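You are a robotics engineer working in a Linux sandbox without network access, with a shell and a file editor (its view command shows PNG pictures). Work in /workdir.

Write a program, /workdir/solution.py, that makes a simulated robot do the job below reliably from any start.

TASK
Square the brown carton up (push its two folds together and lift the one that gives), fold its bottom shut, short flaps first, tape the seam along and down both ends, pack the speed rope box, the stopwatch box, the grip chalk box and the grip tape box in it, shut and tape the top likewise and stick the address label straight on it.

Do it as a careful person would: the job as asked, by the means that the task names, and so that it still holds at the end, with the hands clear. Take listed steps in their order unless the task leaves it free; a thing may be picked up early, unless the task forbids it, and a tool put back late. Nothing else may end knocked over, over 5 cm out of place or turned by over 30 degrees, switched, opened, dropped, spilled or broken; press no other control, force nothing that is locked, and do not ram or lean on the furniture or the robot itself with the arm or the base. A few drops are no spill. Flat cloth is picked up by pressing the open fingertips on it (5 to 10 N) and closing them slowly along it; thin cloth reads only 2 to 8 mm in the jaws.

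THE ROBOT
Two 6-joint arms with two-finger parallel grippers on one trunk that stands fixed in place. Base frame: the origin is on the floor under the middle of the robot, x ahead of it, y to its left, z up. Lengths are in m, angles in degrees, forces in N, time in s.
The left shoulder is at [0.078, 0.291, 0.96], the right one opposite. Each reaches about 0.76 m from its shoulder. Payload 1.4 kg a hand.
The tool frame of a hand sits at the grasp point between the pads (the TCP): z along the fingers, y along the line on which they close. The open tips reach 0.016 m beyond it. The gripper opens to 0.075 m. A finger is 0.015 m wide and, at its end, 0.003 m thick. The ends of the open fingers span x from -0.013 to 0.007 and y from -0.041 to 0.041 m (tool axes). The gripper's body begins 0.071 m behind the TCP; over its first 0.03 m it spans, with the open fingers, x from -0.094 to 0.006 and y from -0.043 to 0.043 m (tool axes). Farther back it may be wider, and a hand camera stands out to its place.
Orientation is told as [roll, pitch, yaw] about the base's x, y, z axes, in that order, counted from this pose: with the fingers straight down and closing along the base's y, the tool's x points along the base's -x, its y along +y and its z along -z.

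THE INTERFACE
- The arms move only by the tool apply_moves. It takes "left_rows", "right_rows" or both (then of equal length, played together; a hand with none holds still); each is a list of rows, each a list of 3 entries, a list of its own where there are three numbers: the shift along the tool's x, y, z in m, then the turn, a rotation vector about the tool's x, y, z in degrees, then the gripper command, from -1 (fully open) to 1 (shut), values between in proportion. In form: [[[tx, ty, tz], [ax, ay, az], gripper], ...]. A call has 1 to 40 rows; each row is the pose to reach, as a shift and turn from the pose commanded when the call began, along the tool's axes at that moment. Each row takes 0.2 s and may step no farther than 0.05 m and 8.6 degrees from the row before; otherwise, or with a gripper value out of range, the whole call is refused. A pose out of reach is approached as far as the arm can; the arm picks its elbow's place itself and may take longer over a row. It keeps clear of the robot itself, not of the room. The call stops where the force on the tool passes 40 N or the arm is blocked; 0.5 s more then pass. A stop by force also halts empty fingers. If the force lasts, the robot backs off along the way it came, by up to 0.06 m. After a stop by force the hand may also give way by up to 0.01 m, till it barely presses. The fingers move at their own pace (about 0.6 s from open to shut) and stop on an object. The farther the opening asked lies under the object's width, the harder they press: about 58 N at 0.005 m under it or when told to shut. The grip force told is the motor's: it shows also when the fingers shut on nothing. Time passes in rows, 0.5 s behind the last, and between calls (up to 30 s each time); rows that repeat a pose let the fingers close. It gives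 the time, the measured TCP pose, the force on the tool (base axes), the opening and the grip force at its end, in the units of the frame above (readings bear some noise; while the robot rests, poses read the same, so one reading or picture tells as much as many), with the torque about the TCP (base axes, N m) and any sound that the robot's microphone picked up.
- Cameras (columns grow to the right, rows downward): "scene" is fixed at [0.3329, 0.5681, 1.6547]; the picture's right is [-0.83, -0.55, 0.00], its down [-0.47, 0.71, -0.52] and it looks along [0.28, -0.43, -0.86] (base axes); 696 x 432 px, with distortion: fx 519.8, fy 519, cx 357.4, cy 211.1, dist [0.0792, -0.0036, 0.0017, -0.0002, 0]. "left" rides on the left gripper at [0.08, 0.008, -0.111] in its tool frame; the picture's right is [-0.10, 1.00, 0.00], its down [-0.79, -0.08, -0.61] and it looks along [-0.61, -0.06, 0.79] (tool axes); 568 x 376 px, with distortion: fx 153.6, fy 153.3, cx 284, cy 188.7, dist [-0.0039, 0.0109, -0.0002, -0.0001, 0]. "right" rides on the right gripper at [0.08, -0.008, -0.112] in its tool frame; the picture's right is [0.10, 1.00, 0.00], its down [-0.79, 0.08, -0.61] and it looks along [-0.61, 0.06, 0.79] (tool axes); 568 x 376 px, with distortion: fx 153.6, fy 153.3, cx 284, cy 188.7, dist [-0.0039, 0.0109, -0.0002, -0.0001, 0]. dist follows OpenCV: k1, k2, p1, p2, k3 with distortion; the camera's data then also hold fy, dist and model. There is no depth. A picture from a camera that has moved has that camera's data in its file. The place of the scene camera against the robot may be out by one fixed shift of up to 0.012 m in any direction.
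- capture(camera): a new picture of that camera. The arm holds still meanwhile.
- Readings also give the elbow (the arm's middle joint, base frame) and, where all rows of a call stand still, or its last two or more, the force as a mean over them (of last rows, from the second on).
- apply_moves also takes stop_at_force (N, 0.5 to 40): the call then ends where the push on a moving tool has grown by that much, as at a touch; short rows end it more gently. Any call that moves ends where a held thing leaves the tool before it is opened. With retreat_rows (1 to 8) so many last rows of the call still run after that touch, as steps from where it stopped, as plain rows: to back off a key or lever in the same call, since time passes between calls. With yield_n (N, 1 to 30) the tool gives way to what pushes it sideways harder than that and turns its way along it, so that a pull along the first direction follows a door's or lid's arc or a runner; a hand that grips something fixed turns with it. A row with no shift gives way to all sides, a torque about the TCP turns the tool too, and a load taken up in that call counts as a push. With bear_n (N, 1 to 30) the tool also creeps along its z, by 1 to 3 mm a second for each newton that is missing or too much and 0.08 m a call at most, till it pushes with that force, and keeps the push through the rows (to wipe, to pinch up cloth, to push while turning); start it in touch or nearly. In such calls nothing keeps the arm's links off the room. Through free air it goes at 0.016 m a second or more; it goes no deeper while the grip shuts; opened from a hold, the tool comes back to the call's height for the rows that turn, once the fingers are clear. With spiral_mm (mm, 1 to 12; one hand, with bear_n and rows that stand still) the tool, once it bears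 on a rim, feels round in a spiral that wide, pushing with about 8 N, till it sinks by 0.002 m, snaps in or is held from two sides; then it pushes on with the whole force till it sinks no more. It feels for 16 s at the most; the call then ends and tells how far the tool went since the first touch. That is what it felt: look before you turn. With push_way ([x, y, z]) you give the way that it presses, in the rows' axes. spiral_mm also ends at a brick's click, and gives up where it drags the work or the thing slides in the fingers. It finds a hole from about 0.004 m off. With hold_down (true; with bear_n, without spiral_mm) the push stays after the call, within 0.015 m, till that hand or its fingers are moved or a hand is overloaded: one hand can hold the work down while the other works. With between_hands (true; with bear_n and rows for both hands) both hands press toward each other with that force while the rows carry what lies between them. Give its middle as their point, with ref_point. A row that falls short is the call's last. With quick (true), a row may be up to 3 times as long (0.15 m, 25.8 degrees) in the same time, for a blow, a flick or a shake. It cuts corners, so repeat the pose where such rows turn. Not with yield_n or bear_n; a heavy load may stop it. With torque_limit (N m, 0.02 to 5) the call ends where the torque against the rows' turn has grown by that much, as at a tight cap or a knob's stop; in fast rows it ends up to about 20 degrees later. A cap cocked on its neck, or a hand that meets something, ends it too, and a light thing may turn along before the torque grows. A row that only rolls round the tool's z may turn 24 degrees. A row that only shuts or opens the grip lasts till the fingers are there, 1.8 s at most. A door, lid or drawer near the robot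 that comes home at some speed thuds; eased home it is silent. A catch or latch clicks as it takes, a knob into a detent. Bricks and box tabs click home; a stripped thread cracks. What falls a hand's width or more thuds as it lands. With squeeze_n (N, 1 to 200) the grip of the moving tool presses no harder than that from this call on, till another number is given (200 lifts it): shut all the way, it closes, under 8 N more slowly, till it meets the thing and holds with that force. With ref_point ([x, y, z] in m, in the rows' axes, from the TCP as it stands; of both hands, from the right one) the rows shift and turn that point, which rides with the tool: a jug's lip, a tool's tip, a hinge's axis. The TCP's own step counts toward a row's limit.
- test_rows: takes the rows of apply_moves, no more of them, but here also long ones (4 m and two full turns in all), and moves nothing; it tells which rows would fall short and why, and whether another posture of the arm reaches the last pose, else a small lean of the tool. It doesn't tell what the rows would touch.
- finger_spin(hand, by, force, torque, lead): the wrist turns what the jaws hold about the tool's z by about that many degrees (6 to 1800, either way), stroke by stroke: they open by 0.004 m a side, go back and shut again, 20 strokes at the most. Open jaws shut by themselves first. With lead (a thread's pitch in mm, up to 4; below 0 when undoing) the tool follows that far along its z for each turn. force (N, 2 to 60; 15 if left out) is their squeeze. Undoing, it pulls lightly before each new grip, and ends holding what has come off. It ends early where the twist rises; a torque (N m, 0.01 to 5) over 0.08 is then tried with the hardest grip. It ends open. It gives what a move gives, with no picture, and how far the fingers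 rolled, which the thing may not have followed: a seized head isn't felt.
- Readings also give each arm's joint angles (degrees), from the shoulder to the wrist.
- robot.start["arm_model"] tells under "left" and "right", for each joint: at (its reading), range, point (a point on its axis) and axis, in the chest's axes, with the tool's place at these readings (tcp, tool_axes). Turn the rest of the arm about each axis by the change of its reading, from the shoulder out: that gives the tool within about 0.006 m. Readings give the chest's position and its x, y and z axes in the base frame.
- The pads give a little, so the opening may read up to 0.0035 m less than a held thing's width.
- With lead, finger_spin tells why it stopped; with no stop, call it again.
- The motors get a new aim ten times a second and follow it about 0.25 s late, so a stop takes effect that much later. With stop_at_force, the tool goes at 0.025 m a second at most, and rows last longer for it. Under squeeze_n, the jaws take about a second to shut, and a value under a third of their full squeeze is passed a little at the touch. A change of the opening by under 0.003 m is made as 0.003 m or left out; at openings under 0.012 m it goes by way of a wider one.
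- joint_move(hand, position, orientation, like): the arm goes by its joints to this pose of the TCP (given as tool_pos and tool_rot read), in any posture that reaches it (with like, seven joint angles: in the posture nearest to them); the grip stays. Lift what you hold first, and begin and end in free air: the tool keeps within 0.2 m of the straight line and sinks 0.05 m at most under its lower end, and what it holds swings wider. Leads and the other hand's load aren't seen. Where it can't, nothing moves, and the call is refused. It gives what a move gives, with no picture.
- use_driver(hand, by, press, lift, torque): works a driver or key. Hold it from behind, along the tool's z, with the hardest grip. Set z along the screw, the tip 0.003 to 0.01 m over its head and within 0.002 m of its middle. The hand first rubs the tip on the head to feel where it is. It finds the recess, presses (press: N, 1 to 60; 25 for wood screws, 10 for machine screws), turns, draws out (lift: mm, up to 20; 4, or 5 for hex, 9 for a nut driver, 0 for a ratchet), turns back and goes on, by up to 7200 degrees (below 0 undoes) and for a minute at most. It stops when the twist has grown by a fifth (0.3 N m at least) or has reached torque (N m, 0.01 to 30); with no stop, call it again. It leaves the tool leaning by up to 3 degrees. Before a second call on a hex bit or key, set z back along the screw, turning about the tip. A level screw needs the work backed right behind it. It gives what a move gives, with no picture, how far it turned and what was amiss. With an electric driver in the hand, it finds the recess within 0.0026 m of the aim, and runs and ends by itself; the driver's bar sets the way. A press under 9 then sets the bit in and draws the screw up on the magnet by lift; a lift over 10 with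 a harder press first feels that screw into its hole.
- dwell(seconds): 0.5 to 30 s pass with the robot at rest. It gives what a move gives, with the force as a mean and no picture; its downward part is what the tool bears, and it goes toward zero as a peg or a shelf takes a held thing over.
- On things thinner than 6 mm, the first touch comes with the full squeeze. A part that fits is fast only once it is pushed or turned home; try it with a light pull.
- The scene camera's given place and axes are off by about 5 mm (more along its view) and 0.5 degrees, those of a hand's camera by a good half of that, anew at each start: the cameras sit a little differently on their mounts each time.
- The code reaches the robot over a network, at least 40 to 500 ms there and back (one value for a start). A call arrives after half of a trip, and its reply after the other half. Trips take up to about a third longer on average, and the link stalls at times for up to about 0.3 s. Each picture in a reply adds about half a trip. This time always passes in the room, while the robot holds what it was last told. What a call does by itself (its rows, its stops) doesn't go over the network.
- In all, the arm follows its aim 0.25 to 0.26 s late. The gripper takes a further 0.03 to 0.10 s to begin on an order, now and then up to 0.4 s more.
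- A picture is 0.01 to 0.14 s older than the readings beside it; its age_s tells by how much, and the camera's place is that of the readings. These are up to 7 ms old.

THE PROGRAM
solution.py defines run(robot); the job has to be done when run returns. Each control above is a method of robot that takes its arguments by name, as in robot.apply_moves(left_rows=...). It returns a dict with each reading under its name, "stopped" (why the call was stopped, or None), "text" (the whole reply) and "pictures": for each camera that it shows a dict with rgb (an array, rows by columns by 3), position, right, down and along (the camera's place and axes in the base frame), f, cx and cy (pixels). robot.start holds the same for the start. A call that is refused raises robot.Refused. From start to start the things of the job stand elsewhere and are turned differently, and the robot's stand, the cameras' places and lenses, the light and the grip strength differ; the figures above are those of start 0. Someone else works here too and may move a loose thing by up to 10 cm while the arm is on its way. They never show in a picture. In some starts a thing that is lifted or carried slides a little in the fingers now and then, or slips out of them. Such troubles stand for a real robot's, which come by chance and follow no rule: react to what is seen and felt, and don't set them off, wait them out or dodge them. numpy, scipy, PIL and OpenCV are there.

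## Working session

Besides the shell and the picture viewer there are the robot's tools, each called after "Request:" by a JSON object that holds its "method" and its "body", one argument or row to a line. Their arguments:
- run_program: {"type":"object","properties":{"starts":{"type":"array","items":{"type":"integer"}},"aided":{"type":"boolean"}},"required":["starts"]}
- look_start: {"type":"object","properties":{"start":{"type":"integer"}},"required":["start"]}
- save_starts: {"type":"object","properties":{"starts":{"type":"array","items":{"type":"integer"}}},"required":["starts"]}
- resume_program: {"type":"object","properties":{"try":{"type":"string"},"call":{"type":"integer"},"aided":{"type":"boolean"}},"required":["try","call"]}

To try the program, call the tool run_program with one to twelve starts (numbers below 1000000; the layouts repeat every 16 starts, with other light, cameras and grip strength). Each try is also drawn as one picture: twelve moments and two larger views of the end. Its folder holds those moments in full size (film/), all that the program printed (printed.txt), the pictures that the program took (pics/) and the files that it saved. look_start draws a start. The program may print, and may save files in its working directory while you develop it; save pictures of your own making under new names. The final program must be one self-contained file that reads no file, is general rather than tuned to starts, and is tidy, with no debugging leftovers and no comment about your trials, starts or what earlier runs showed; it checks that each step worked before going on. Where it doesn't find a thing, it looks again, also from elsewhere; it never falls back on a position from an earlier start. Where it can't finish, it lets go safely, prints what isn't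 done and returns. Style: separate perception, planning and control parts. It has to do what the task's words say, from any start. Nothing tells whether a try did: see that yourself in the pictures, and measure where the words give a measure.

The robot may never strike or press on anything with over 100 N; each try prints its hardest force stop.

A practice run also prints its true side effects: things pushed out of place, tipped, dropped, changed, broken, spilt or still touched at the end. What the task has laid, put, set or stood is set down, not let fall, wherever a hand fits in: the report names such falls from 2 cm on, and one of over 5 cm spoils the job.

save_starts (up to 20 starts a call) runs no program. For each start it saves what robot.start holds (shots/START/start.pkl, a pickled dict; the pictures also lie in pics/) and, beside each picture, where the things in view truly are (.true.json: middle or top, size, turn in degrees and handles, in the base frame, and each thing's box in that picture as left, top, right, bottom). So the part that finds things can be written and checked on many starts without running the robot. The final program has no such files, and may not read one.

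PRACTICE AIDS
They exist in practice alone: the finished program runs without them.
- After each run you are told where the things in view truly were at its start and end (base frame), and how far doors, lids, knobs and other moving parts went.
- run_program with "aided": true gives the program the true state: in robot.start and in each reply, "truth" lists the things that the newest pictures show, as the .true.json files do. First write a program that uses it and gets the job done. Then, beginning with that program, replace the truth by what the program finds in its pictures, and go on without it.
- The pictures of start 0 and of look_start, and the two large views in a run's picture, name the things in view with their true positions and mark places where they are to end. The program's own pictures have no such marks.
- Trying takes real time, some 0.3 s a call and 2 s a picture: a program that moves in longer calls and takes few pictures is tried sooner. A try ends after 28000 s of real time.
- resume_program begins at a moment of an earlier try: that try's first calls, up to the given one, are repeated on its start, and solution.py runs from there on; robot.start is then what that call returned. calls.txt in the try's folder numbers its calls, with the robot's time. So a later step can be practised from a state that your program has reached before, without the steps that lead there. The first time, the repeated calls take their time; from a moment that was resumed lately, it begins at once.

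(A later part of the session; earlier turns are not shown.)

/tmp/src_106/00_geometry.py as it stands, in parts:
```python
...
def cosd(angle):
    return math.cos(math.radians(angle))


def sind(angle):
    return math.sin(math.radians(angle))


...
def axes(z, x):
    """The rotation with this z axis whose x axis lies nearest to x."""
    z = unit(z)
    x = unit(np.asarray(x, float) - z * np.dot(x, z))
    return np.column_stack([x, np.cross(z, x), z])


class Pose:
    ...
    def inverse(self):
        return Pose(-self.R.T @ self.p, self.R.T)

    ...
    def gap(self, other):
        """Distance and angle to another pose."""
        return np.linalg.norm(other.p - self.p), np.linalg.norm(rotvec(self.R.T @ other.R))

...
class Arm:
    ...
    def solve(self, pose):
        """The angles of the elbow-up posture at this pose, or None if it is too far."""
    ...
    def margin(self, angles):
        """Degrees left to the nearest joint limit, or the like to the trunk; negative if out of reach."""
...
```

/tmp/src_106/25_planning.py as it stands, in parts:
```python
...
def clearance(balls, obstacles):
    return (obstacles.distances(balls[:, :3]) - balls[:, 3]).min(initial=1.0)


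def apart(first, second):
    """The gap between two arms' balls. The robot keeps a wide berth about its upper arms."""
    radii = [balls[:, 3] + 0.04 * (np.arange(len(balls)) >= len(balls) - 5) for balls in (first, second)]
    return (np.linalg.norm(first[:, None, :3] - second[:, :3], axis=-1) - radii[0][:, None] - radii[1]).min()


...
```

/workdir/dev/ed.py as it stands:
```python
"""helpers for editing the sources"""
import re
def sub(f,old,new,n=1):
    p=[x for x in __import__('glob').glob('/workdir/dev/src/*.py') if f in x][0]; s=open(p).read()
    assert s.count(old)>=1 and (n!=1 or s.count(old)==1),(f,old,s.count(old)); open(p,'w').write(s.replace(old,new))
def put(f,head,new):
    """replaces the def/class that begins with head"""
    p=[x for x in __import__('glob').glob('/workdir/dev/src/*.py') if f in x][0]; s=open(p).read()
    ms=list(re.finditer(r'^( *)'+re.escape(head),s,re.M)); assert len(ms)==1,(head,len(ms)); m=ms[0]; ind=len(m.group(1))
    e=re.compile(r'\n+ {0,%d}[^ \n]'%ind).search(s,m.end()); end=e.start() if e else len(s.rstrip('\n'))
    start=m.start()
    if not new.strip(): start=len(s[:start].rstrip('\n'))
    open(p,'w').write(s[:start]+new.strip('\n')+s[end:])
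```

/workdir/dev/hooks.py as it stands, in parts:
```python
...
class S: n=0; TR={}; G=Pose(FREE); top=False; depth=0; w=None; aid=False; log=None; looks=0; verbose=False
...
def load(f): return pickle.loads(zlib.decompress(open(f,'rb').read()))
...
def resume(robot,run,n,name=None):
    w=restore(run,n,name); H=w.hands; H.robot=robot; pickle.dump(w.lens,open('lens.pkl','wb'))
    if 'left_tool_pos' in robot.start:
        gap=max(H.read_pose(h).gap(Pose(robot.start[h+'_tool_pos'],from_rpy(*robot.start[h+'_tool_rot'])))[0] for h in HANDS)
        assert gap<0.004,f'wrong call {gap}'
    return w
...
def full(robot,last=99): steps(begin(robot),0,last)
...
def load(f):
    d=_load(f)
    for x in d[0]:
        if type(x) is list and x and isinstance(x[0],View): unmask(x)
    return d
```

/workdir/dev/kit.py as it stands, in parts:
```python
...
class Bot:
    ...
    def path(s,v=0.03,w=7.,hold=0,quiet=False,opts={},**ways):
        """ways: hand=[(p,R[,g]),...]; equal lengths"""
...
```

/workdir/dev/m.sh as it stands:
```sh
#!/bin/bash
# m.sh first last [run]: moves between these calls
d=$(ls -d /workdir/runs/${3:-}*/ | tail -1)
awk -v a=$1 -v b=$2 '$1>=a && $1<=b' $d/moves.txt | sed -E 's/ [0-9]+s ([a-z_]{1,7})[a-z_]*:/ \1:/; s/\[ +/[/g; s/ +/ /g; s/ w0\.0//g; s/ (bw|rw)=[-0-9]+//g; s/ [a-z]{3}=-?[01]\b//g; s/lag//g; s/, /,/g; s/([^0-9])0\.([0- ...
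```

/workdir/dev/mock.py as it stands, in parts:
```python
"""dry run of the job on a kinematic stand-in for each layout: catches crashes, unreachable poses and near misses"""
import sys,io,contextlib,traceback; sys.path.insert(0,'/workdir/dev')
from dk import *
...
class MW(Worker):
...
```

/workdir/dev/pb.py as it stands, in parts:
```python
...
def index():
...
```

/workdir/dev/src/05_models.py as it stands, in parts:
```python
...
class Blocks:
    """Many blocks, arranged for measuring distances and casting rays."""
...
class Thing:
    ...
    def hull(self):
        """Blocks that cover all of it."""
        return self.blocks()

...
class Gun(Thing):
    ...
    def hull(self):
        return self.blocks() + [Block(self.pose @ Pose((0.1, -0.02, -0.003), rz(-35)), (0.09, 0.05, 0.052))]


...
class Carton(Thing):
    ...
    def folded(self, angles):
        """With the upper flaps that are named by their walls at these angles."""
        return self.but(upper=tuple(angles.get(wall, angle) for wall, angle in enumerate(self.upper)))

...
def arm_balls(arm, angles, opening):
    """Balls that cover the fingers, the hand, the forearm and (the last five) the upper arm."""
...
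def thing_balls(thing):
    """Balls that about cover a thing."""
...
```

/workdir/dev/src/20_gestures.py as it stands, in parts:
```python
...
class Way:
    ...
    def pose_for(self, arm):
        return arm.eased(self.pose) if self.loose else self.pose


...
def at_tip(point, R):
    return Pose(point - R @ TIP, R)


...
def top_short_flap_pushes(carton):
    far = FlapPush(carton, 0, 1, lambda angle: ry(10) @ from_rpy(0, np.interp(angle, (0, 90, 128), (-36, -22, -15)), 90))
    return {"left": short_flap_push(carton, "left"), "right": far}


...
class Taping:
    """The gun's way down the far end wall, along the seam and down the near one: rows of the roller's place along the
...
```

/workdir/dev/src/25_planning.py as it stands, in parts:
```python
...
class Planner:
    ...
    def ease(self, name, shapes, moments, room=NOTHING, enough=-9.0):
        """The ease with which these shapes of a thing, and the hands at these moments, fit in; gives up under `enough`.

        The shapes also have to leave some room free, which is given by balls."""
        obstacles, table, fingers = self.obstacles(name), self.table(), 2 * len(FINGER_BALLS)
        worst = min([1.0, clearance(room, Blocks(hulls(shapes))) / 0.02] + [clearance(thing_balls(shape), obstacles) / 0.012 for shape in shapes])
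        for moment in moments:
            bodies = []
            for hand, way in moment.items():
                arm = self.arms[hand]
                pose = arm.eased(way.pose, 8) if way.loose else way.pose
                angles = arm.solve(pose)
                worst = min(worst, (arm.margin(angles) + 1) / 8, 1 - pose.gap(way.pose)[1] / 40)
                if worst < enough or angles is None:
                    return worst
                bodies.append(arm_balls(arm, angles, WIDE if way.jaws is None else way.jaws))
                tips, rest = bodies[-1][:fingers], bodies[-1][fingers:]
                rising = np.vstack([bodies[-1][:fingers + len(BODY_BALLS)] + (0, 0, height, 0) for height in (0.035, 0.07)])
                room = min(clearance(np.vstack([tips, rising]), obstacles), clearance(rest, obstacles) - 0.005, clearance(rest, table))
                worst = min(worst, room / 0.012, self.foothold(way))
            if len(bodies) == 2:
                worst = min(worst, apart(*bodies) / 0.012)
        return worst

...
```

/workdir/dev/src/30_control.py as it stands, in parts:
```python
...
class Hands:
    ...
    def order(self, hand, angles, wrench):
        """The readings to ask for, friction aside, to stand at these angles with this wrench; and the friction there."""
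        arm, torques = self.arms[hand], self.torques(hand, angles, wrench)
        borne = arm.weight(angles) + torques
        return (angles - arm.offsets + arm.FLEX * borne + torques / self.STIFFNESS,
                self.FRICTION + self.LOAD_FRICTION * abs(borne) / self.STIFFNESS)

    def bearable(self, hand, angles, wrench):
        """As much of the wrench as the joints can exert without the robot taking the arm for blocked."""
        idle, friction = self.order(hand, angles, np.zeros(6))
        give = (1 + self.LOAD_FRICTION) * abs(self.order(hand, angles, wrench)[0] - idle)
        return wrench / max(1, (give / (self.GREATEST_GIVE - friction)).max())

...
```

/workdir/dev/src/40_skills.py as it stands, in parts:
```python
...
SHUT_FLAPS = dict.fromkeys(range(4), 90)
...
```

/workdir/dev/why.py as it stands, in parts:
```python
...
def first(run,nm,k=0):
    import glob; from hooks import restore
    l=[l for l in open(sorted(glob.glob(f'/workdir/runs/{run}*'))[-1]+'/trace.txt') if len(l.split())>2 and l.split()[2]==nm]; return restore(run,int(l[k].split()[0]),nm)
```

```bash
cd /workdir/dev; python - <<'F'
import sys; sys.path.insert(0,'/workdir/dev')
from ed import *
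sub('25_','''                worst = min(worst, apart(*bodies) / 0.012)
''','''                elbows = min(apart(first[-9:], second) for first, second in (bodies, bodies[::-1]))
                worst = min(worst, apart(*bodies) / 0.012, elbows / 0.04)
''')
F
export OMP_NUM_THREADS=1; (python mock.py 'range(0,8)' > /tmp/m0.txt 2>&1 &  python mock.py 'range(8,16)' > /tmp/m1.txt 2>&1; wait); cat /tmp/m0.txt /tmp/m1.txt | cut -c1-250; grep -n "fold_top\|tape_seam" ../runs/106_start{25,28,29,24}/trace.txt | cut -c1-100
```

```text
== 0 ok calls 527 rows 5872 pics 114 17s
   F:rope(0.68,0.25) F:chal(0.76,0.11) D:chal(0.76,0.11) F:chal(0.71,0.20)
   
== 1 ok calls 542 rows 5967 pics 116 27s
   Fpre:tape(0.63,-0.08) Fpre:tape(0.54,0.05) lay_g/gun_ tape(0.46,-0.46,46) 0.6 [slack ferry:173 -34]
   
== 2 ok calls 516 rows 5709 pics 112 23s
   F:tape(0.62,0.08)
   
== 3 ok calls 537 rows 5946 pics 116 39s
   Fpre:chal(0.71,-0.03) Dpre:chal(0.71,-0.03) Fpre:stop(0.39,0.18) F:chal(0.69,0.04) F:tape(0.64,0.22)
   
== 4 ok calls 532 rows 5865 pics 114 58s
   Fpre:stop(0.51,0.11) F:chal(0.69,0.21) F:tape(0.68,0.11)
   
== 5 ok calls 530 rows 5805 pics 114 50s
   Fpre:chal(0.52,0.19) bring/squa (0.42,-0.08,-96) 0.7 bring/top_ (0.47,-0.07,-41) 0.5
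   play:648 apart -14
== 6 ok calls 522 rows 5711 pics 114 65s
   Fpre:stop(0.33,0.20) bring/top_ (0.49,-0.10,-41) 0.7
   play:648 apart -1
== 7 ok calls 522 rows 5763 pics 112 21s
   
   
== 8 ok calls 545 rows 5904 pics 122 44s
   Fpre:rope(0.42,0.37) bring/top_ (0.52,-0.01,-31) 0.5
   play:648 apart -1
== 9 ok calls 548 rows 5949 pics 118 69s
   Fpre:chal(0.47,0.18) Fpre:tape(0.59,0.13) Fpre:stop(0.31,0.20) bring/top_ (0.50,-0.05,-36) 0.7
   
== 10 ok calls 548 rows 5994 pics 118 30s
   Fpre:tape(0.69,-0.05) Fpre:rope(0.39,0.16) F:tape(0.64,0.09)
   
== 11 ok calls 542 rows 5947 pics 116 30s
   Fpre:tape(0.71,-0.07) F:chal(0.71,0.20) F:tape(0.64,0.07)
   
== 12 ok calls 517 rows 5755 pics 112 75s
   Fpre:chal(0.51,0.07) spot/asid tape(0.43,0.09,0) 0.6 Fpre:tape(0.60,-0.26) bring/squa (0.42,-0.20,-109) 0.5
   
== 13 ok calls 537 rows 5856 pics 114 52s
   Fpre:tape(0.52,0.22) bring/top_ (0.50,-0.02,-31) 0.6
   
== 14 ok calls 562 rows 6271 pics 124 37s
   Fpre:rope(0.46,0.23) F:chal(0.62,0.14) F:tape(0.75,0.13) D:tape(0.75,0.13) F:tape(0.65,0.16) F:stop(0.71,0.25) D:stop(0.71,0.25) F:stop(0.63,0.20)
   
== 15 ok calls 531 rows 5894 pics 114 36s
   Fpre:chal(0.54,0.09) F:tape(0.67,0.20)
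   
../runs/106_start25/trace.txt:61:265 671s tape_seam
../runs/106_start25/trace.txt:186:605 1576s fold_top
../runs/106_start25/trace.txt:195:656 1731s tape_seam
../runs/106_start25/trace.txt:264: 778 FAILED in tape_seam: could not tape the seam
../runs/106_start28/trace.txt:60:325 782s tape_seam
../runs/106_start28/trace.txt:268:887 2247s fold_top
../runs/106_start28/trace.txt:277:939 2394s tape_seam
../runs/106_start28/trace.txt:345: 1122 FAILED in tape_seam: could not tape the seam
../runs/106_start29/trace.txt:60:279 675s tape_seam
../runs/106_start29/trace.txt:165:589 1484s fold_top
../runs/106_start29/trace.txt:185:679 1737s tape_seam
../runs/106_start29/trace.txt:216: 712 FAILED in tape_seam: could not tape the seam
../runs/106_start24/trace.txt:55:273 641s tape_seam
../runs/106_start24/trace.txt:178:624 1515s fold_top
../runs/106_start24/trace.txt:187:679 1685s tape_seam
../runs/106_start24/trace.txt:245: 817 FAILED in tape_seam: could not tape the seam
```

```bash
cd /workdir/dev; cat > /tmp/g3.py <<'F'
import sys; sys.path.insert(0,'/workdir/dev')
from mock import *
w=MW(5); H=w.hands; T,arms,packed=pickle.load(open('/tmp/top5.pkl','rb')); c0=T['carton'].folded(SHUT_FLAPS); A_=arms
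print(Arm.LOW,Arm.HIGH)
places=[(0.47,-0.065,-41),(0.5,-0.065,-41),(0.52,0.0,-33),(0.48,-0.07,-29),(0.43,-0.065,-30),(0.5,-0.1,-36)]
rows=Taping.SECOND_HALF+Taping.LAST_WALL[::3]+Taping.CUT[-1:]
R=[]
for p in places:
    c=c0.put(*p); t=Taping(c,GUN_TAPING_GRASP)
    R.append((c,[(arm_balls(A_['right'],A_['right'].solve(t.way(*r).pose),0.02),thing_balls(Gun(t.way(*r).pose@GUN_TAPING_GRASP.inverse()))) for r in rows]))
def ev(az,dip,spin,x):
    out=[]
    for c,rs in R:
        pose=c.pose@at_tip(vec(x,0.052,0.05),axes((cosd(az)*cosd(dip),sind(az)*cosd(dip),-sind(dip)),-Z)@rz(spin))
        q=A_['left'].solve(pose)
        if q is None: return None
        wr=np.r_[-12*Z,np.cross(pose.R@TIP,-12*Z)]; b=H.bearable('left',q,wr); o=H.order('left',q,b)[0]
        B=arm_balls(A_['left'],q,0); 
        out.append((min(A_['left'].margin(q),Arm('left').margin(o)+3),1e3*min(apart(B[-9:],r) for r,g in rs),1e3*min(apart(B,r) for r,g in rs),1e3*min(apart(B[:-5].tolist()*1 and np.vstack([B[:-5],np.full((5,4),9.)*(1,1,1,0)]),np.vstack([g,np.full((5,4),-9.)*(1,1,1,0)])) for r,g in rs),-b[2],1e3*clearance(B[14:],Blocks(c.hull()))))
    return np.array(out)
print(np.round(ev(-60,30,270,-0.04)))
res=[]
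for az in range(-110,-29,10):
  for dip in (22,30,38,46):
    for spin in (240,255,270,285,300,315,330):
      for x in (-0.04,0.0,0.03):
        e=ev(az,dip,spin,x)
        if e is None: continue
        m=e.min(0); res.append((min(m[0]/8,m[1]/40,m[2]/15,m[3]/12,(m[4]-9)/3,m[5]/8),az,dip,spin,x,np.round(m)))
for r in sorted(res,key=lambda r:-r[0])[:12]: print(r)
F
OMP_NUM_THREADS=1 timeout 550 python /tmp/g3.py
```

```text
[-148.  -88.   17.  -88.    2. -118.] [173. 118. 175.  88. 178. 118.]
[[29. 14. 14. 27. 12. 57.]
 [16.  6.  6. 27. 12. 57.]
 [28. 11. 11. 27. 12. 57.]
 [33. 94. 86. 27. 12. 57.]
 [33. 94. 86. 27. 12. 57.]
 [31. 63. 63. 27. 12. 57.]]
(np.float64(0.37505251963674624), -40, 22, 240, -0.04, array([23., 15., 15., 13., 10., 30.]))
(np.float64(0.36972264666905047), -40, 22, 255, -0.04, array([30., 15., 15., 11., 11., 34.]))
(np.float64(0.36141573392614146), -40, 22, 270, -0.04, array([30., 14., 14., 17., 11., 37.]))
(np.float64(0.35962194695834226), -40, 30, 240, -0.04, array([29., 14., 14.,  4., 11., 32.]))
(np.float64(0.35669853526959167), -40, 22, 315, -0.04, array([30., 14., 14., 26., 10., 44.]))
(np.float64(0.35399091043467135), -40, 22, 285, -0.04, array([29., 14., 14., 25., 11., 40.]))
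(np.float64(0.3516305252826643), -50, 22, 240, -0.04, array([24., 14., 14., 28., 12., 37.]))
(np.float64(0.35142412431352676), -40, 22, 300, -0.04, array([28., 14., 14., 26., 11., 42.]))
(np.float64(0.341437828464232), -40, 30, 255, -0.04, array([35., 14., 14.,  5., 12., 35.]))
(np.float64(0.33055199272665076), -50, 22, 255, -0.04, array([24., 13., 13., 27., 12., 42.]))
(np.float64(0.32156666078563695), -40, 30, 270, -0.04, array([31., 13., 13.,  6., 12., 40.]))
(np.float64(0.3114747243783086), -30, 38, 330, -0.04, array([27., 12., 12., 10., 10., 54.]))
```

```bash
cd /workdir/dev; sed -i 's|apart(\*bodies) / 0.012, elbows / 0.04)|apart(*bodies) / 0.012, (elbows - 0.005) / 0.035)|' src/25_planning.py; sed -i "s|H=w.hands; H.robot=robot; pickle|H=w.hands; H.__dict__.setdefault('calm_at',dict.fromkeys(HANDS,0)); H.robot=robot; pickle|" hooks.py; ./r.sh 106_start29 589 6 8 "'fold_top'"; cat ../solution.py
```

```text
import sys; sys.path.insert(0,'/workdir/dev')
from hooks import *
def run(robot):
    w=resume(robot,'106_start29',589,'fold_top'); S.aid=False
    def before():
        pass
    steps(w,6,8,before)
```

Request:
{"method": "resume_program", "body": {
  "try": "106_start29",
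  "call": 589,
  "aided": true
}}

```text
start 29: the program ran to its end; ended at 1695 s after 88 calls; force stops 2, the hardest at 40 N; side effects: none; picture: runs/109_start29/film.png
truly, at the start (base frame, m): brown carton middle [0.402, 0.04, 0.724], turned -74.0 degrees; speed rope box middle [0.36, 0.389, 0.738], turned -102.0 degrees; brown carton inside top [0.361, 0.029, 0.8], turned -74.0 degrees; stopwatch box middle [0.279, 0.241, 0.734], turned -53.0 degrees; grip chalk box middle [0.454, 0.314, 0.738], turned -107.0 degrees; grip tape box middle [0.518, 0.232, 0.737], turned 2.0 degrees; address label middle [0.62, -0.181, 0.795], turned -97.0 degrees; brown carton back bottom flap middle [0.359, -0.128, 0.733], turned to 0.0 degrees (shut 90.0, open 0.0); brown carton front bottom flap middle [0.319, 0.017, 0.724], turned to 0.0 degrees (shut 90.0, open 0.0); brown carton left bottom flap middle [0.315, 0.042, 0.73], turned to 0.0 degrees (shut 90.0, open 0.0); brown carton right bottom flap middle [0.37, -0.151, 0.726], turned to -0.0 degrees (shut 90.0, open 0.0); brown carton left wall middle [0.395, 0.064, 0.73], turned to 2.0 degrees (shut 90.0, open 0.0); brown carton left top flap middle [0.474, 0.087, 0.73], turned to 0.0 degrees (shut 90.0, open 0.0); brown carton back wall middle [0.443, -0.104, 0.733], turned to 178.0 degrees (shut 90.0, open 0.0); brown carton right wall middle [0.449, -0.128, 0.726], turned to 2.0 degrees (shut 90.0, open 0.0); brown carton front top flap middle [0.485, 0.064, 0.724], turned to 0.0 degrees (shut 90.0, open 0.0)
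truly, at the end (base frame, m): brown carton middle [0.317, 0.049, 0.772], turned 132.0 degrees; speed rope box middle [0.404, 0.145, 0.747], turned 132.0 degrees; stopwatch box middle [0.351, 0.079, 0.743], turned -137.0 degrees; grip chalk box middle [0.403, 0.034, 0.747], turned 40.0 degrees; grip tape box middle [0.308, 0.132, 0.746], turned -134.0 degrees; address label middle [0.62, -0.181, 0.795], turned -97.0 degrees; brown carton front top flap middle [0.291, 0.026, 0.835], turned to -67.4 degrees (shut 90.0, open 0.0); brown carton left top flap middle [0.441, 0.027, 0.854], turned to 1.4 degrees (shut 90.0, open 0.0); brown carton right top flap middle [0.328, 0.154, 0.836], turned to 58.3 degrees (shut 90.0, open 0.0); brown carton left wall middle [0.441, 0.026, 0.772], turned to 88.4 degrees (shut 90.0, open 0.0); brown carton left bottom flap middle [0.415, 0.054, 0.727], turned to 89.7 degrees (shut 90.0, open 0.0); brown carton right wall middle [0.306, 0.178, 0.772], turned to 88.4 degrees (shut 90.0, open 0.0); brown carton back top flap middle [0.456, 0.178, 0.835], turned to -67.4 degrees (shut 90.0, open 0.0); brown carton front bottom flap middle [0.346, 0.075, 0.724], turned to 90.0 degrees (shut 90.0, open 0.0); brown carton back wall middle [0.429, 0.155, 0.772], turned to 91.6 degrees (shut 90.0, open 0.0); red tape gun middle [0.466, -0.387, 0.749], turned 59.0 degrees
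truly, parts that move: brown carton back bottom flap turns from 90 (shut) to 0 (open) degrees: 0 at the start, -16.6 to 90.3 on the way, 90 at the end; brown carton front bottom flap turns from 90 (shut) to 0 (open) degrees: 0 at the start, -8.8 to 90.3 on the way, 90 at the end; brown carton left bottom flap turns from 90 (shut) to 0 (open) degrees: 0 at the start, 0 to 134.4 on the way, 89.7 at the end; brown carton right bottom flap turns from 90 (shut) to 0 (open) degrees: -0 at the start, -0 to 138.9 on the way, 89.7 at the end; brown carton left wall turns from 90 (shut) to 0 (open) degrees: 2 at the start, 2 to 135 on the way, 88.4 at the end; brown carton left top flap turns from 90 (shut) to 0 (open) degrees: 0 at the start, -7.7 to 18.3 on the way, 1.4 at the end; brown carton back wall turns from 90 (shut) to 0 (open) degrees: 178 at the start, 45 to 178 on the way, 91.6 at the end; brown carton right wall turns from 90 (shut) to 0 (open) degrees: 2 at the start, 2 to 135 on the way, 88.4 at the end
While trying to fold the short flaps: stopped in row 4 (right hand): the force on the tool passed its limit at 40 N (the readings are from after the stop); the commanded pose is now the measured one
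STOPPED could not fold the short flaps
```

```bash
cd /workdir/dev; cat ../runs/109_start29/trace.txt | cut -c1-220; ./m.sh 589 640 109_start29 | cut -c1-200
```

```text
589 1484s fold_top
 589 1484s tow (0.502,-0.020,0.772) y-31 zz1.0 sh91 up[-1 -69 -2 -65] 2
    ~603 carton 2v (0.497,-0.024,0.772) y-32 zz1.0 sh92 up[0 -68 -0 -68] sup0.55 ERR -1,-1,-0 y-0.3 t0 sh0 up[0 -1 -0 -1] 0.7s 
 603 1534s press_top_short_flaps
   !! 619 apply_moves stopped in row 4 (right hand): the force on the tool passed its limit at 40 N (the readings are from after the stop); the commanded pose is now the measured one ['stopped in row 4 (right hand): the 
  621 FAILED in press_top_short_flaps: stopped in row 4 (right hand): the force on the tool passed its limit at 40 N (the readings are from after the stop); the commanded pose is now the measured one
   PRINT While trying to fold the short flaps: stopped in row 4 (right hand): the force on the tool passed its limit at 40 N (the readings are from after the stop); the commanded pose is now the measured one
 621 1574s recover
    ~627 carton 2v NOT FOUND 5.2s true (0.453,0.011,0.772) y-40 zz1.0 sh92 up[4 -67 55 -67]
    ~632 carton 2v (0.451,0.012,0.772) y-41 zz1.0 sh92 up[4 -69 53 -68] sup0.53 ERR -2,1,-0 y-0.3 t0 sh0 up[-0 -2 -2 -1] 5.8s 
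 632 1597s press_top_short_flaps
    ~650 carton 2v NOT FOUND 1.8s true (0.409,0.049,0.772) y-46 zz1.0 sh92 up[3 -67 58 -67]
    ~655 carton 2v (0.411,0.050,0.772) y-47 zz1.0 sh92 up[2 -68 58 -65] sup0.56 ERR 2,1,-0 y-0.2 t0 sh0 up[-1 -1 -0 3] 2.2s 
 655 1650s press_top_short_flaps
    ~673 carton 2v NOT FOUND 1.9s true (0.371,0.090,0.772) y-50 zz1.0 sh92 up[1 -67 58 -67]
    ~677 carton 2v (0.369,0.090,0.772) y-50 zz1.0 sh92 up[1 -65 57 -67] sup0.51 ERR -1,-1,-0 y0.1 t0 sh1 up[-0 2 -1 0] 1.9s 
 677 FAILED in fold_top: could not fold the short flaps
   PRINT STOPPED could not fold the short flaps
590 tow:82 l [0 -3 -4] F[1 0 -2] w75.0 | [.445,-.194,.772] y-170 t90 ftf=-68 lw=88
591 tow:82 r [-1 -1 2] F[0 0 1] w49.3 | [.445,-.194,.772] y-170 t90 btf=-68 ftf=-68
592 tow:82 r [0 0 1] F[0 0 0] w49.3 | [.445,-.194,.772] y-170 t90 btf=-68 ftf=-68
593 tow:82 r [1 0 1] F[0 0 1] w2.5 | [.445,-.194,.772] y-170 t90 btf=-68 ftf=-68
594 tow:83 l [0 -3 -5] F[1 0 -2] w75.0 | [.445,-.194,.772] y-170 t90 btf=-68 ftf=-68
595 tow:86 r [1 3 3] F[1 0 -1] w2.5 | [.469,-.076,.774] y150 t91 btf=-68 ftf=-68
596 tow:88 r [2 0 2] F[0 0 -1] w2.5 | [.467,-.075,.773] y150 t91 btf=-68 ftf=-68
597 tow:90 r [2 1 1] F[1 0 -1] w29.5 | [.467,-.075,.772] y150 t90 btf=-68 ftf=-68
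598 tow:90 r [3 3 1] F[0 0 3] w29.5 | [.467,-.075,.772] y150 t90 btf=-68 ftf=-68
599 tow:91 r [4 3 2] F[0 0 1] w29.5 | [.467,-.075,.772] y150 t90 btf=-68 ftf=-68 lw=88
600 tow:91 l [-4 1 5] F[0 1 1] w75.0 | [.467,-.075,.772] y150 t90 btf=-68
602 tow:91 r [0 -3 2] F[-1 -1 1] w29.5 | [.467,-.075,.772] y150 t90 btf=-68 ftf=-68 lw=88
604 press_t:416 l [2 4 2] F[-1 1 0] | [.467,-.075,.772] y150 t90 btf=-68 ftf=-68 lw=88
605 press_t:416 r [-1 6 8] F[4 4 -6] | [.467,-.075,.772] y150 t90 btf=-68 ftf=-68 lw=88
606 press_t:417 l [-1 1 -1] F[-1 1 1] r [1 2 24] F[-1 -1 2] | [.467,-.075,.772] y150 t90 ftf=-68 ltf=2 lw=88
607 swing:360 l [7 -9 11] F[3 -2 0] r [4 12 21] F[-3 2 2] | [.454,-.069,.772] y145 t90 btf=-67 ftf=-67 ltf=7 lw=88 rtf=12
608 swing:360 l [8 -12 13] F[4 -3 0] r [-2 17 18] F[-3 2 3] | [.454,-.069,.772] y144 t90 btf=-67 ftf=-67 ltf=9 lw=88 rtf=16
609 swing:360 l [4 -8 7] F[4 -3 -2] r [-5 18 17] F[-3 3 1] | [.454,-.069,.772] y144 t90 btf=-67 ftf=-67 ltf=9 lw=88 rtf=25
610 swing:360 l [4 -7 7] F[5 -3 -3] r [-7 20 15] F[-4 4 -1] | [.452,-.069,.772] y144 t90 btf=-67 ftf=-67 ltf=10 lw=88 rtf=36
611 swing:360 l [4 -6 7] F[4 -3 -4] r [-9 21 15] F[-5 4 -2] | [.452,-.069,.772] y144 t90 btf=-67 ftf=-67 ltf=12 lw=88 rtf=48
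612 swing:360 l [4 -5 7] F[3 -2 -4] r [-10 20 13] F[-6 5 -3] | [.452,-.069,.772] y144 t90 btf=-67 ftf=-67 ltf=18 lw=88 rtf=58
613 swing:360 l [10 -11 15] F[3 -2 -4] r [-4 16 10] F[-5 4 -5] | [.441,-.06,.772] y143 t90 btf=-67 ftf=-67 ltf=18 lw=88 rtf=78
614 swing:360 l [11 -12 18] F[1 -1 -3] r [7 4 18] F[-3 1 -1] | [.413,-.036,.772] y141 t90 ftf=-67 ltf=7 lw=88 rtf=88
615 swing:360 l [7 -8 9] F[-1 0 -1] r [0 8 -3] F[0 0 -2] | [.411,-.036,.772] y141 t90 ftf=-67 ltf=8 lw=88 rtf=92
616 swing:360 l [1 -3 3] F[-1 0 -1] r [-1 13 -13] F[2 1 -7] | [.411,-.036,.772] y141 t90 ltf=6 lw=88 rtf=93
617 swing:360 l [0 -2 1] F[-1 0 -2] r [-6 16 -14] F[3 2 -11] | [.411,-.036,.772] y141 t90 ltf=4 lw=88 rtf=94
618 swing:360 l [0 -2 1] F[-1 0 -2] r [-10 17 -16] F[3 1 -11] | [.411,-.036,.772] y141 t90 ltf=2 lw=88 rtf=94
619 swing:360 l [-2 0 -1] F[-1 0 -2] r [-7 18 -9] F[3 1 -12] | [.411,-.036,.772] y141 t90 ltf=4 lw=88 rtf=93
622 fold_to:566 r [0 0 0] F[0 0 0] | [.411,-.036,.772] y141 t90 ltf=4 lw=88 rtf=89
623 fold_to:566 r [0 1 -17] F[1 1 -5] | [.411,-.036,.772] y141 t90 ftf=-67 ltf=4 rtf=88
624 fold_to:566 l [-2 2 -1] F[-1 0 0] | [.411,-.036,.772] y141 t90 ftf=-67 ltf=4 rtf=86
625 fold_to:566 l [4 -3 5] F[0 0 1] | [.411,-.036,.772] y141 t90 btf=-67 ftf=-67 ltf=4 lw=88 rtf=55
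628 fold_to:566 l [0 -5 2] F[-1 0 1] | [.411,-.036,.772] y141 t90 btf=-67 ftf=-67 ltf=4 lw=88 rtf=55
630 fold_to:566 r [-4 -1 3] F[-1 -1 1] | [.411,-.036,.772] y141 t90 btf=-67 ftf=-67 ltf=4 lw=88 rtf=55
633 press_t:416 l [-1 1 1] F[-2 1 1] | [.411,-.036,.772] y141 t90 btf=-67 ftf=-67 ltf=4 rtf=55
634 press_t:416 r [-11 1 1] F[0 1 -2] | [.411,-.036,.772] y141 t90 btf=-67 ftf=-67 ltf=4 lw=88 rtf=55
635 press_t:417 l [-1 2 -2] F[0 1 0] r [2 2 6] F[0 0 1] | [.411,-.036,.772] y141 t90 btf=-67 ftf=-67 ltf=4 lw=88 rtf=55
636 swing:360 l [-6 6 -7] F[-1 1 1] r [15 -6 7] F[0 1 0] | [.386,-.016,.772] y139 t90 btf=-67 ftf=-67 ltf=8 lw=88 rtf=55
637 swing:360 l [3 -2 6] F[1 0 0] r [1 4 2] F[-1 1 -1] | [.385,-.014,.772] y139 t90 btf=-67 ftf=-67 ltf=9 lw=88 rtf=57
638 swing:360 l [5 -3 6] F[1 -1 -1] r [-5 9 -1] F[-1 2 -2] | [.385,-.014,.772] y139 t90 btf=-67 ftf=-67 ltf=10 lw=88 rtf=68
639 swing:360 l [6 -4 7] F[1 -1 -1] r [-8 9 -1] F[-2 2 -2] | [.385,-.014,.772] y139 t90 btf=-67 ftf=-67 ltf=11 lw=88 rtf=78
640 swing:360 l [8 -5 8] F[1 -1 -2] r [-10 10 1] F[-2 3 -5] | [.384,-.013,.772] y139 t90 btf=-67 ftf=-67 ltf=11 lw=88 rtf=86
```

View /workdir/runs/109_start29/film.png

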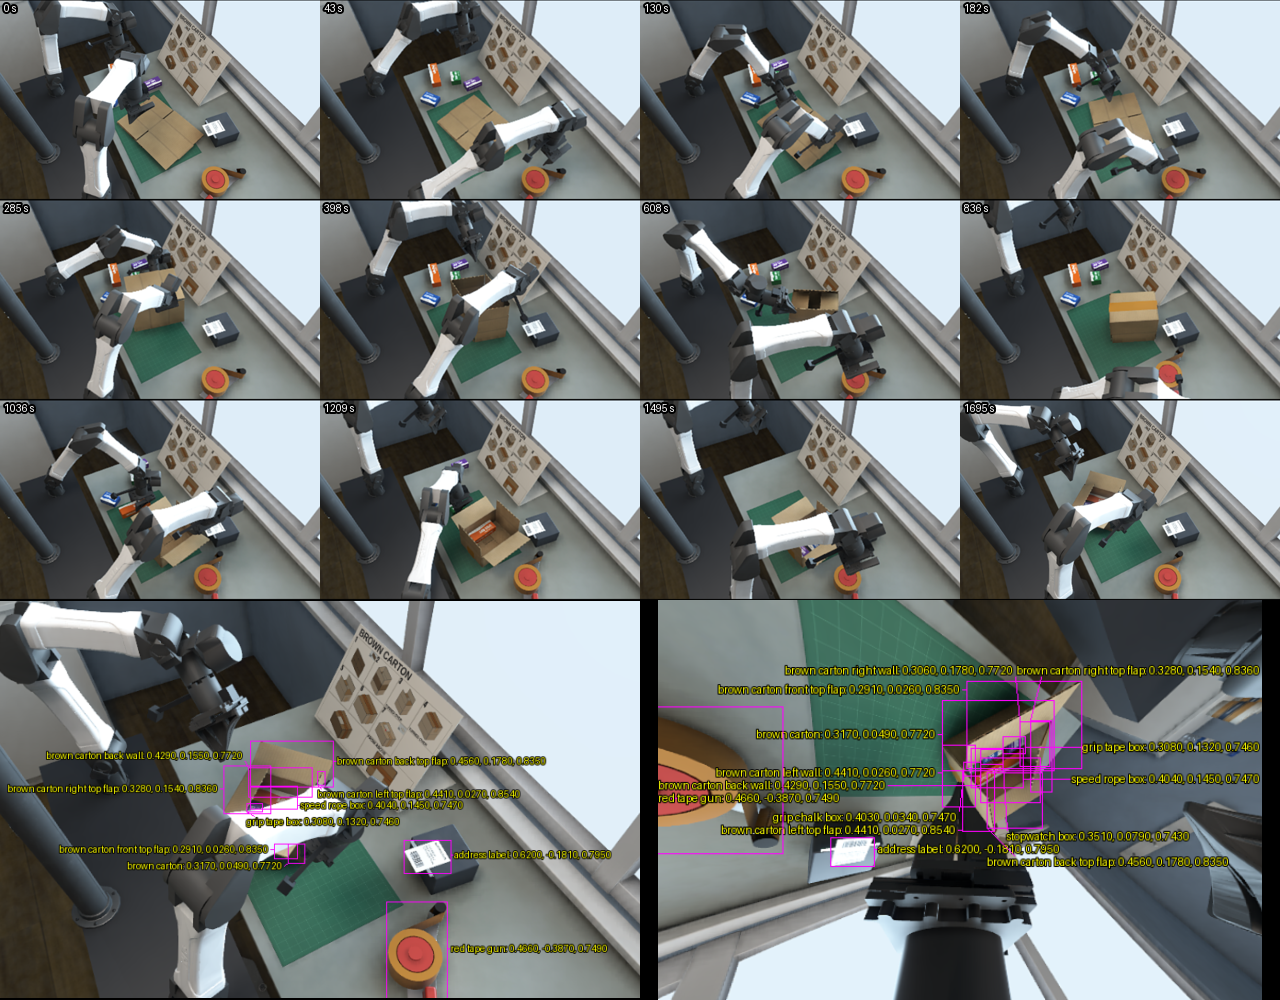

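```bash
cd /workdir/dev; cat > /tmp/g4.py <<'F'
import sys; sys.path.insert(0,'/workdir/dev')
from mp import *
for d in sorted(glob.glob('/workdir/runs/10[569]_start*')):
    run=d.split('/')[-1]
    try: w=first(run,'press_top_short_flaps')
    except Exception as e: continue
    c=w.carton; H=w.hands; a=H.arms['right']; p=top_short_flap_pushes(c)['right']
    way=p.way(0,gap=0.012); q=a.solve(way.pose_for(a)); o,f=H.order('right',q,np.zeros(6))
    n=S.n; L=[l for l in open(d+'/moves.txt') if int(l.split()[0])>n][:4]
    l=[x for x in L if ' l lag' in x and ' r lag' in x][0]
    print(run,np.round(c.pose.p[:2],3),round(c.heading),np.round(q),'order',np.round(o),'lean',round(way.pose.gap(way.pose_for(a))[1]),l[l.index(' r lag'):l.index(' w',l.index(' r lag'))])
F
OMP_NUM_THREADS=1 python /tmp/g4.py; sed -n '/^class Arm/,$p' src/00_geometry.py | sed -n 1,135p; sed -n '604,608p' ../runs/109_start29/calls.txt | cut -c1-300
```

```text
105_start16 [ 0.495 -0.079] -38 [  9.  54.  52.  52.  59. -34.] order [ 10.  53.  52.  50.  62. -36.] lean 0  r lag[0 0 5] F[0 0 0]
105_start17 [ 0.493 -0.071] -39 [  9.  52.  56.  49.  60. -33.] order [  9.  51.  56.  48.  56. -30.] lean 0  r lag[0 2 4] F[0 0 0]
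105_start18 [ 0.491 -0.073] -34 [ 10.  58.  44.  57.  58. -37.] order [  9.  58.  44.  58.  57. -39.] lean 0  r lag[0 1 2] F[0 0 1]
105_start19 [ 0.505 -0.095] -32 [  7.  70.  22.  71.  57. -42.] order [  7.  69.  22.  73.  57. -42.] lean 0  r lag[1 0 1] F[-1 -1  3]
105_start21 [ 0.479 -0.07 ] -39 [ 10.  48.  64.  45.  60. -31.] order [ 11.  47.  64.  46.  61. -31.] lean 0  r lag[-1  0  4] F[0 0 0]
105_start23 [ 0.493 -0.087] -40 [  7.  51.  58.  49.  59. -33.] order [  9.  50.  58.  48.  60. -32.] lean 0  r lag[-1  3  4] F[0 0 0]
106_start20 [ 0.507 -0.076] -35 [  9.  66.  29.  64.  58. -37.] order [  9.  65.  29.  67.  59. -37.] lean 0  r lag[ 2 -2  2] F[-1 -1  2]
106_start24 [0.525 0.006] -34 [ 16.  67.  31.  50.  60. -30.] order [ 15.  66.  31.  51.  61. -27.] lean 8  r lag[-1  0  2] F[-1 -1  2]
106_start25 [ 0.492 -0.085] -29 [  9.  70.  21.  72.  56. -44.] order [  9.  70.  20.  73.  57. -46.] lean 0  r lag[ 1  1 12] F[-1 -1  2]
106_start27 [ 0.493 -0.082] -38 [  8.  54.  53.  52.  59. -34.] order [  9.  53.  53.  51.  58. -36.] lean 0  r lag[-1  1  5] F[0 0 0]
106_start28 [ 0.493 -0.102] -39 [  6.  51.  56.  52.  59. -36.] order [  7.  51.  56.  50.  60. -35.] lean 0  r lag[-1 -3  4] F[0 0 1]
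106_start29 [ 0.508 -0.022] -34 [ 15.  67.  29.  60.  60. -32.] order [ 16.  66.  28.  57.  60. -31.] lean 2  r lag[ 0  1 14] F[-1  0  2]
106_start31 [ 0.494 -0.069] -34 [ 10.  61.  40.  59.  58. -37.] order [ 11.  60.  40.  59.  58. -34.] lean 0  r lag[ 0 -1  4] F[0 0 0]
109_start29 [ 0.497 -0.024] -32 [ 15.  70.  21.  67.  60. -33.] order [ 17.  70.  20.  64.  60. -33.] lean 0  r lag[ 1  2 24] F[-1 -1  2]
class Arm:
    """Kinematics of one arm, with its calibration. Joint vectors are in degrees: true angles, or readings of them."""

    LOW = vec(-148, -88, 17, -88, 2, -118)
    HIGH = vec(173, 118, 175, 88, 178, 118)
    UPPER, FORE, WRIST = 0.264, vec(-0.06, 0, 0.245), 0.074
    TOOL = vec(0.044, 0, 0.1663)
    FLEX = vec(0.035, 0.035, 0.04, 0.55, 0.7, 0.5)  # degrees for each N m that the motors do not notice

    def __init__(self, name):
        self.name = name
        self.side = SIDE[name]
        self.base = self.nominal_base = Pose((0.06, -0.3 * self.side, 0.96))
        self.offsets = np.zeros(6)
        self.mount = self.nominal_mount = None

    def chain(self, angles, base=None):
        """Shoulder, elbow and the two wrist points, and the tool's pose."""
        s, base = self.side, base or self.base
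        R = base.R @ rz(s * angles[0])
        shoulder = base.p + 0.02 * R[:, 0]
        R = R @ ry(angles[1])
        elbow = shoulder + self.UPPER * R[:, 2]
        R = R @ ry(angles[2])
        wrist = elbow + R @ self.FORE
        R = R @ ry(angles[3])
        cuff = wrist + self.WRIST * R[:, 2]
        R = R @ rx(s * (angles[4] - 90)) @ rz(s * angles[5])
        return np.array([shoulder, elbow, wrist, cuff]), Pose(cuff + R @ self.TOOL, R)

    def tool(self, angles):
        return self.chain(angles)[1]

    def nominal(self, readings):
        """The pose that the robot tells at these readings."""
        return self.chain(readings, self.nominal_base)[1]

    def solve(self, pose):
        """The angles of the elbow-up posture at this pose, or None if it is too far."""
        s = self.side
        w = self.base.local(pose.p - pose.R @ self.TOOL)
        turn = atand(w[1], w[0])
        M = rz(-turn) @ self.base.R.T @ pose.R
        swing, pitch = atand(-M[1, 2], math.hypot(M[0, 2], M[2, 2])), atand(M[0, 2], M[2, 2])
        N = (ry(pitch) @ rx(swing)).T @ M
        r = math.hypot(w[0], w[1]) - 0.02 - self.WRIST * sind(pitch)
        z = w[2] - self.WRIST * cosd(pitch)
        fore = math.hypot(*self.FORE)
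        c = (r * r + z * z - self.UPPER ** 2 - fore ** 2) / (2 * self.UPPER * fore)
        if abs(c) > 1:
            return None
        bend = math.degrees(math.acos(c))
        lift = atand(r, z) - atand(fore * sind(bend), self.UPPER + fore * cosd(bend))
        elbow = bend - atand(self.FORE[0], self.FORE[2])
        return vec(s * turn, lift, elbow, wrap(pitch - lift - elbow), 90 + s * swing, s * atand(N[1, 0], N[0, 0]))

    def jacobian(self, angles):
        """Motion of the tool (linear, angular) for a radian of each joint."""
        (shoulder, elbow, wrist, cuff), tool = self.chain(angles)
        pitch = self.base.R @ rz(self.side * angles[0])[:, 1]
        swing = np.cross(pitch, unit(cuff - wrist))
        points = np.array([self.base.p, shoulder, elbow, wrist, cuff, cuff])
        turns = np.array([self.side * Z, pitch, pitch, pitch, self.side * swing, self.side * tool.R[:, 2]])
        return np.hstack([np.cross(turns, tool.p - points), turns]).T

    def weight(self, angles):
        """The torques with which the motors bear the arm itself."""
        joints, tool = self.chain(angles)
        points = np.vstack([(joints[1:] + joints[:-1]) / 2, joints[3], tool.at(-0.035, 0, -0.1)])
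        wrenches = vec(11.8, 8.8, 4.4, 3.4, 7.4)[:, None] * np.hstack([np.tile(Z, (5, 1)), np.cross(points - tool.p, Z)])
        return np.r_[0, np.triu(self.jacobian(angles).T[1:] @ wrenches.T).sum(1)]

    def margin(self, angles):
        """Degrees left to the nearest joint limit, or the like to the trunk; negative if out of reach."""
        if angles is None:
            return -99.0
        readings = angles - self.offsets
        joints, tool = self.chain(readings, self.nominal_base)
        points = np.vstack([joints[2:], tool.at([(0.08, 0, -0.125), (-0.06, 0.03, -0.09), (-0.06, -0.03, -0.09)])])
        points[:, 1] = abs(points[:, 1])
        trunk = np.linalg.norm(np.maximum(points - (0.103, 0.267, 0.83), 0), axis=1) - (0.11, 0.101, 0.085, 0.115, 0.115)
        return min((readings - self.LOW).min(), (self.HIGH - readings).min(), 300 * trunk.min())

    def reaches(self, pose):
        return self.margin(self.solve(pose))

    def eased(self, pose, margin=3.0):
        """The pose, leaning about the fingertips toward the shoulder as little as it takes to be within reach."""
        across, tips = unit(np.cross(pose.p - self.base.p, Z)), pose.at(TIP)
        for lean in range(0, 41, 2):
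            R = rotation(lean * across) @ pose.R
            if self.reaches(Pose(tips - R @ TIP, R)) >= margin:
                return Pose(tips - R @ TIP, R)
        return pose


class Camera:
    """The pose and the lens with which a picture was taken."""

    def __init__(self, picture):
        u, _, v = np.linalg.svd(np.column_stack([picture["right"], picture["down"], picture["along"]]))
        self.pose = Pose(picture["position"], u @ v)
        self.K = np.array([[picture["f"], 0, picture["cx"]], [0, picture.get("fy", picture["f"]), picture["cy"]], [0, 0, 1]])
        self.dist = np.array(picture.get("dist", [0] * 5), float)

    def project(self, points):
        """Pixels of these points; those far off the camera's axis come out far off the picture."""
        c = self.pose.local(points)
        ahead = c[..., 2] > 0.35 * np.linalg.norm(c, axis=-1)
        x, y = np.moveaxis(c[..., :2] / np.where(ahead, c[..., 2], 1.0)[..., None], -1, 0)
        k1, k2, p1, p2, k3 = self.dist
        r = x * x + y * y
        gain = 1 + r * (k1 + r * (k2 + r * k3))
        u = x * gain + 2 * p1 * x * y + p2 * (r + 2 * x * x)
        v = y * gain + p1 * (r + 2 * y * y) + 2 * p2 * x * y
        pixels = np.stack([u * self.K[0, 0] + self.K[0, 2], v * self.K[1, 1] + self.K[1, 2]], -1)
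        return np.where(ahead[..., None], pixels, -1e4)

    def bearings(self, pixels):
        """Unit rays of these pixels in the camera's own frame."""
        points = np.asarray(pixels, float).reshape(-1, 1, 2)
        n = cv2.undistortPointsIter(points, self.K, self.dist, None, None, (3, 40, 1e-7)).reshape(-1, 2)
        rays = np.column_stack([n, np.ones(len(n))])
        return rays / np.linalg.norm(rays, axis=1, keepdims=True)

    def on_level(self, pixels, z):
        rays = self.bearings(pixels) @ self.pose.R.T
        return self.pose.p + rays * ((z - self.pose.p[2]) / rays[:, 2])[:, None]
604 1542.8 s apply_moves
605 1546.5 s apply_moves
606 1549.2 s apply_moves
607 1551.3 s apply_moves
608 1553.1 s apply_moves
```

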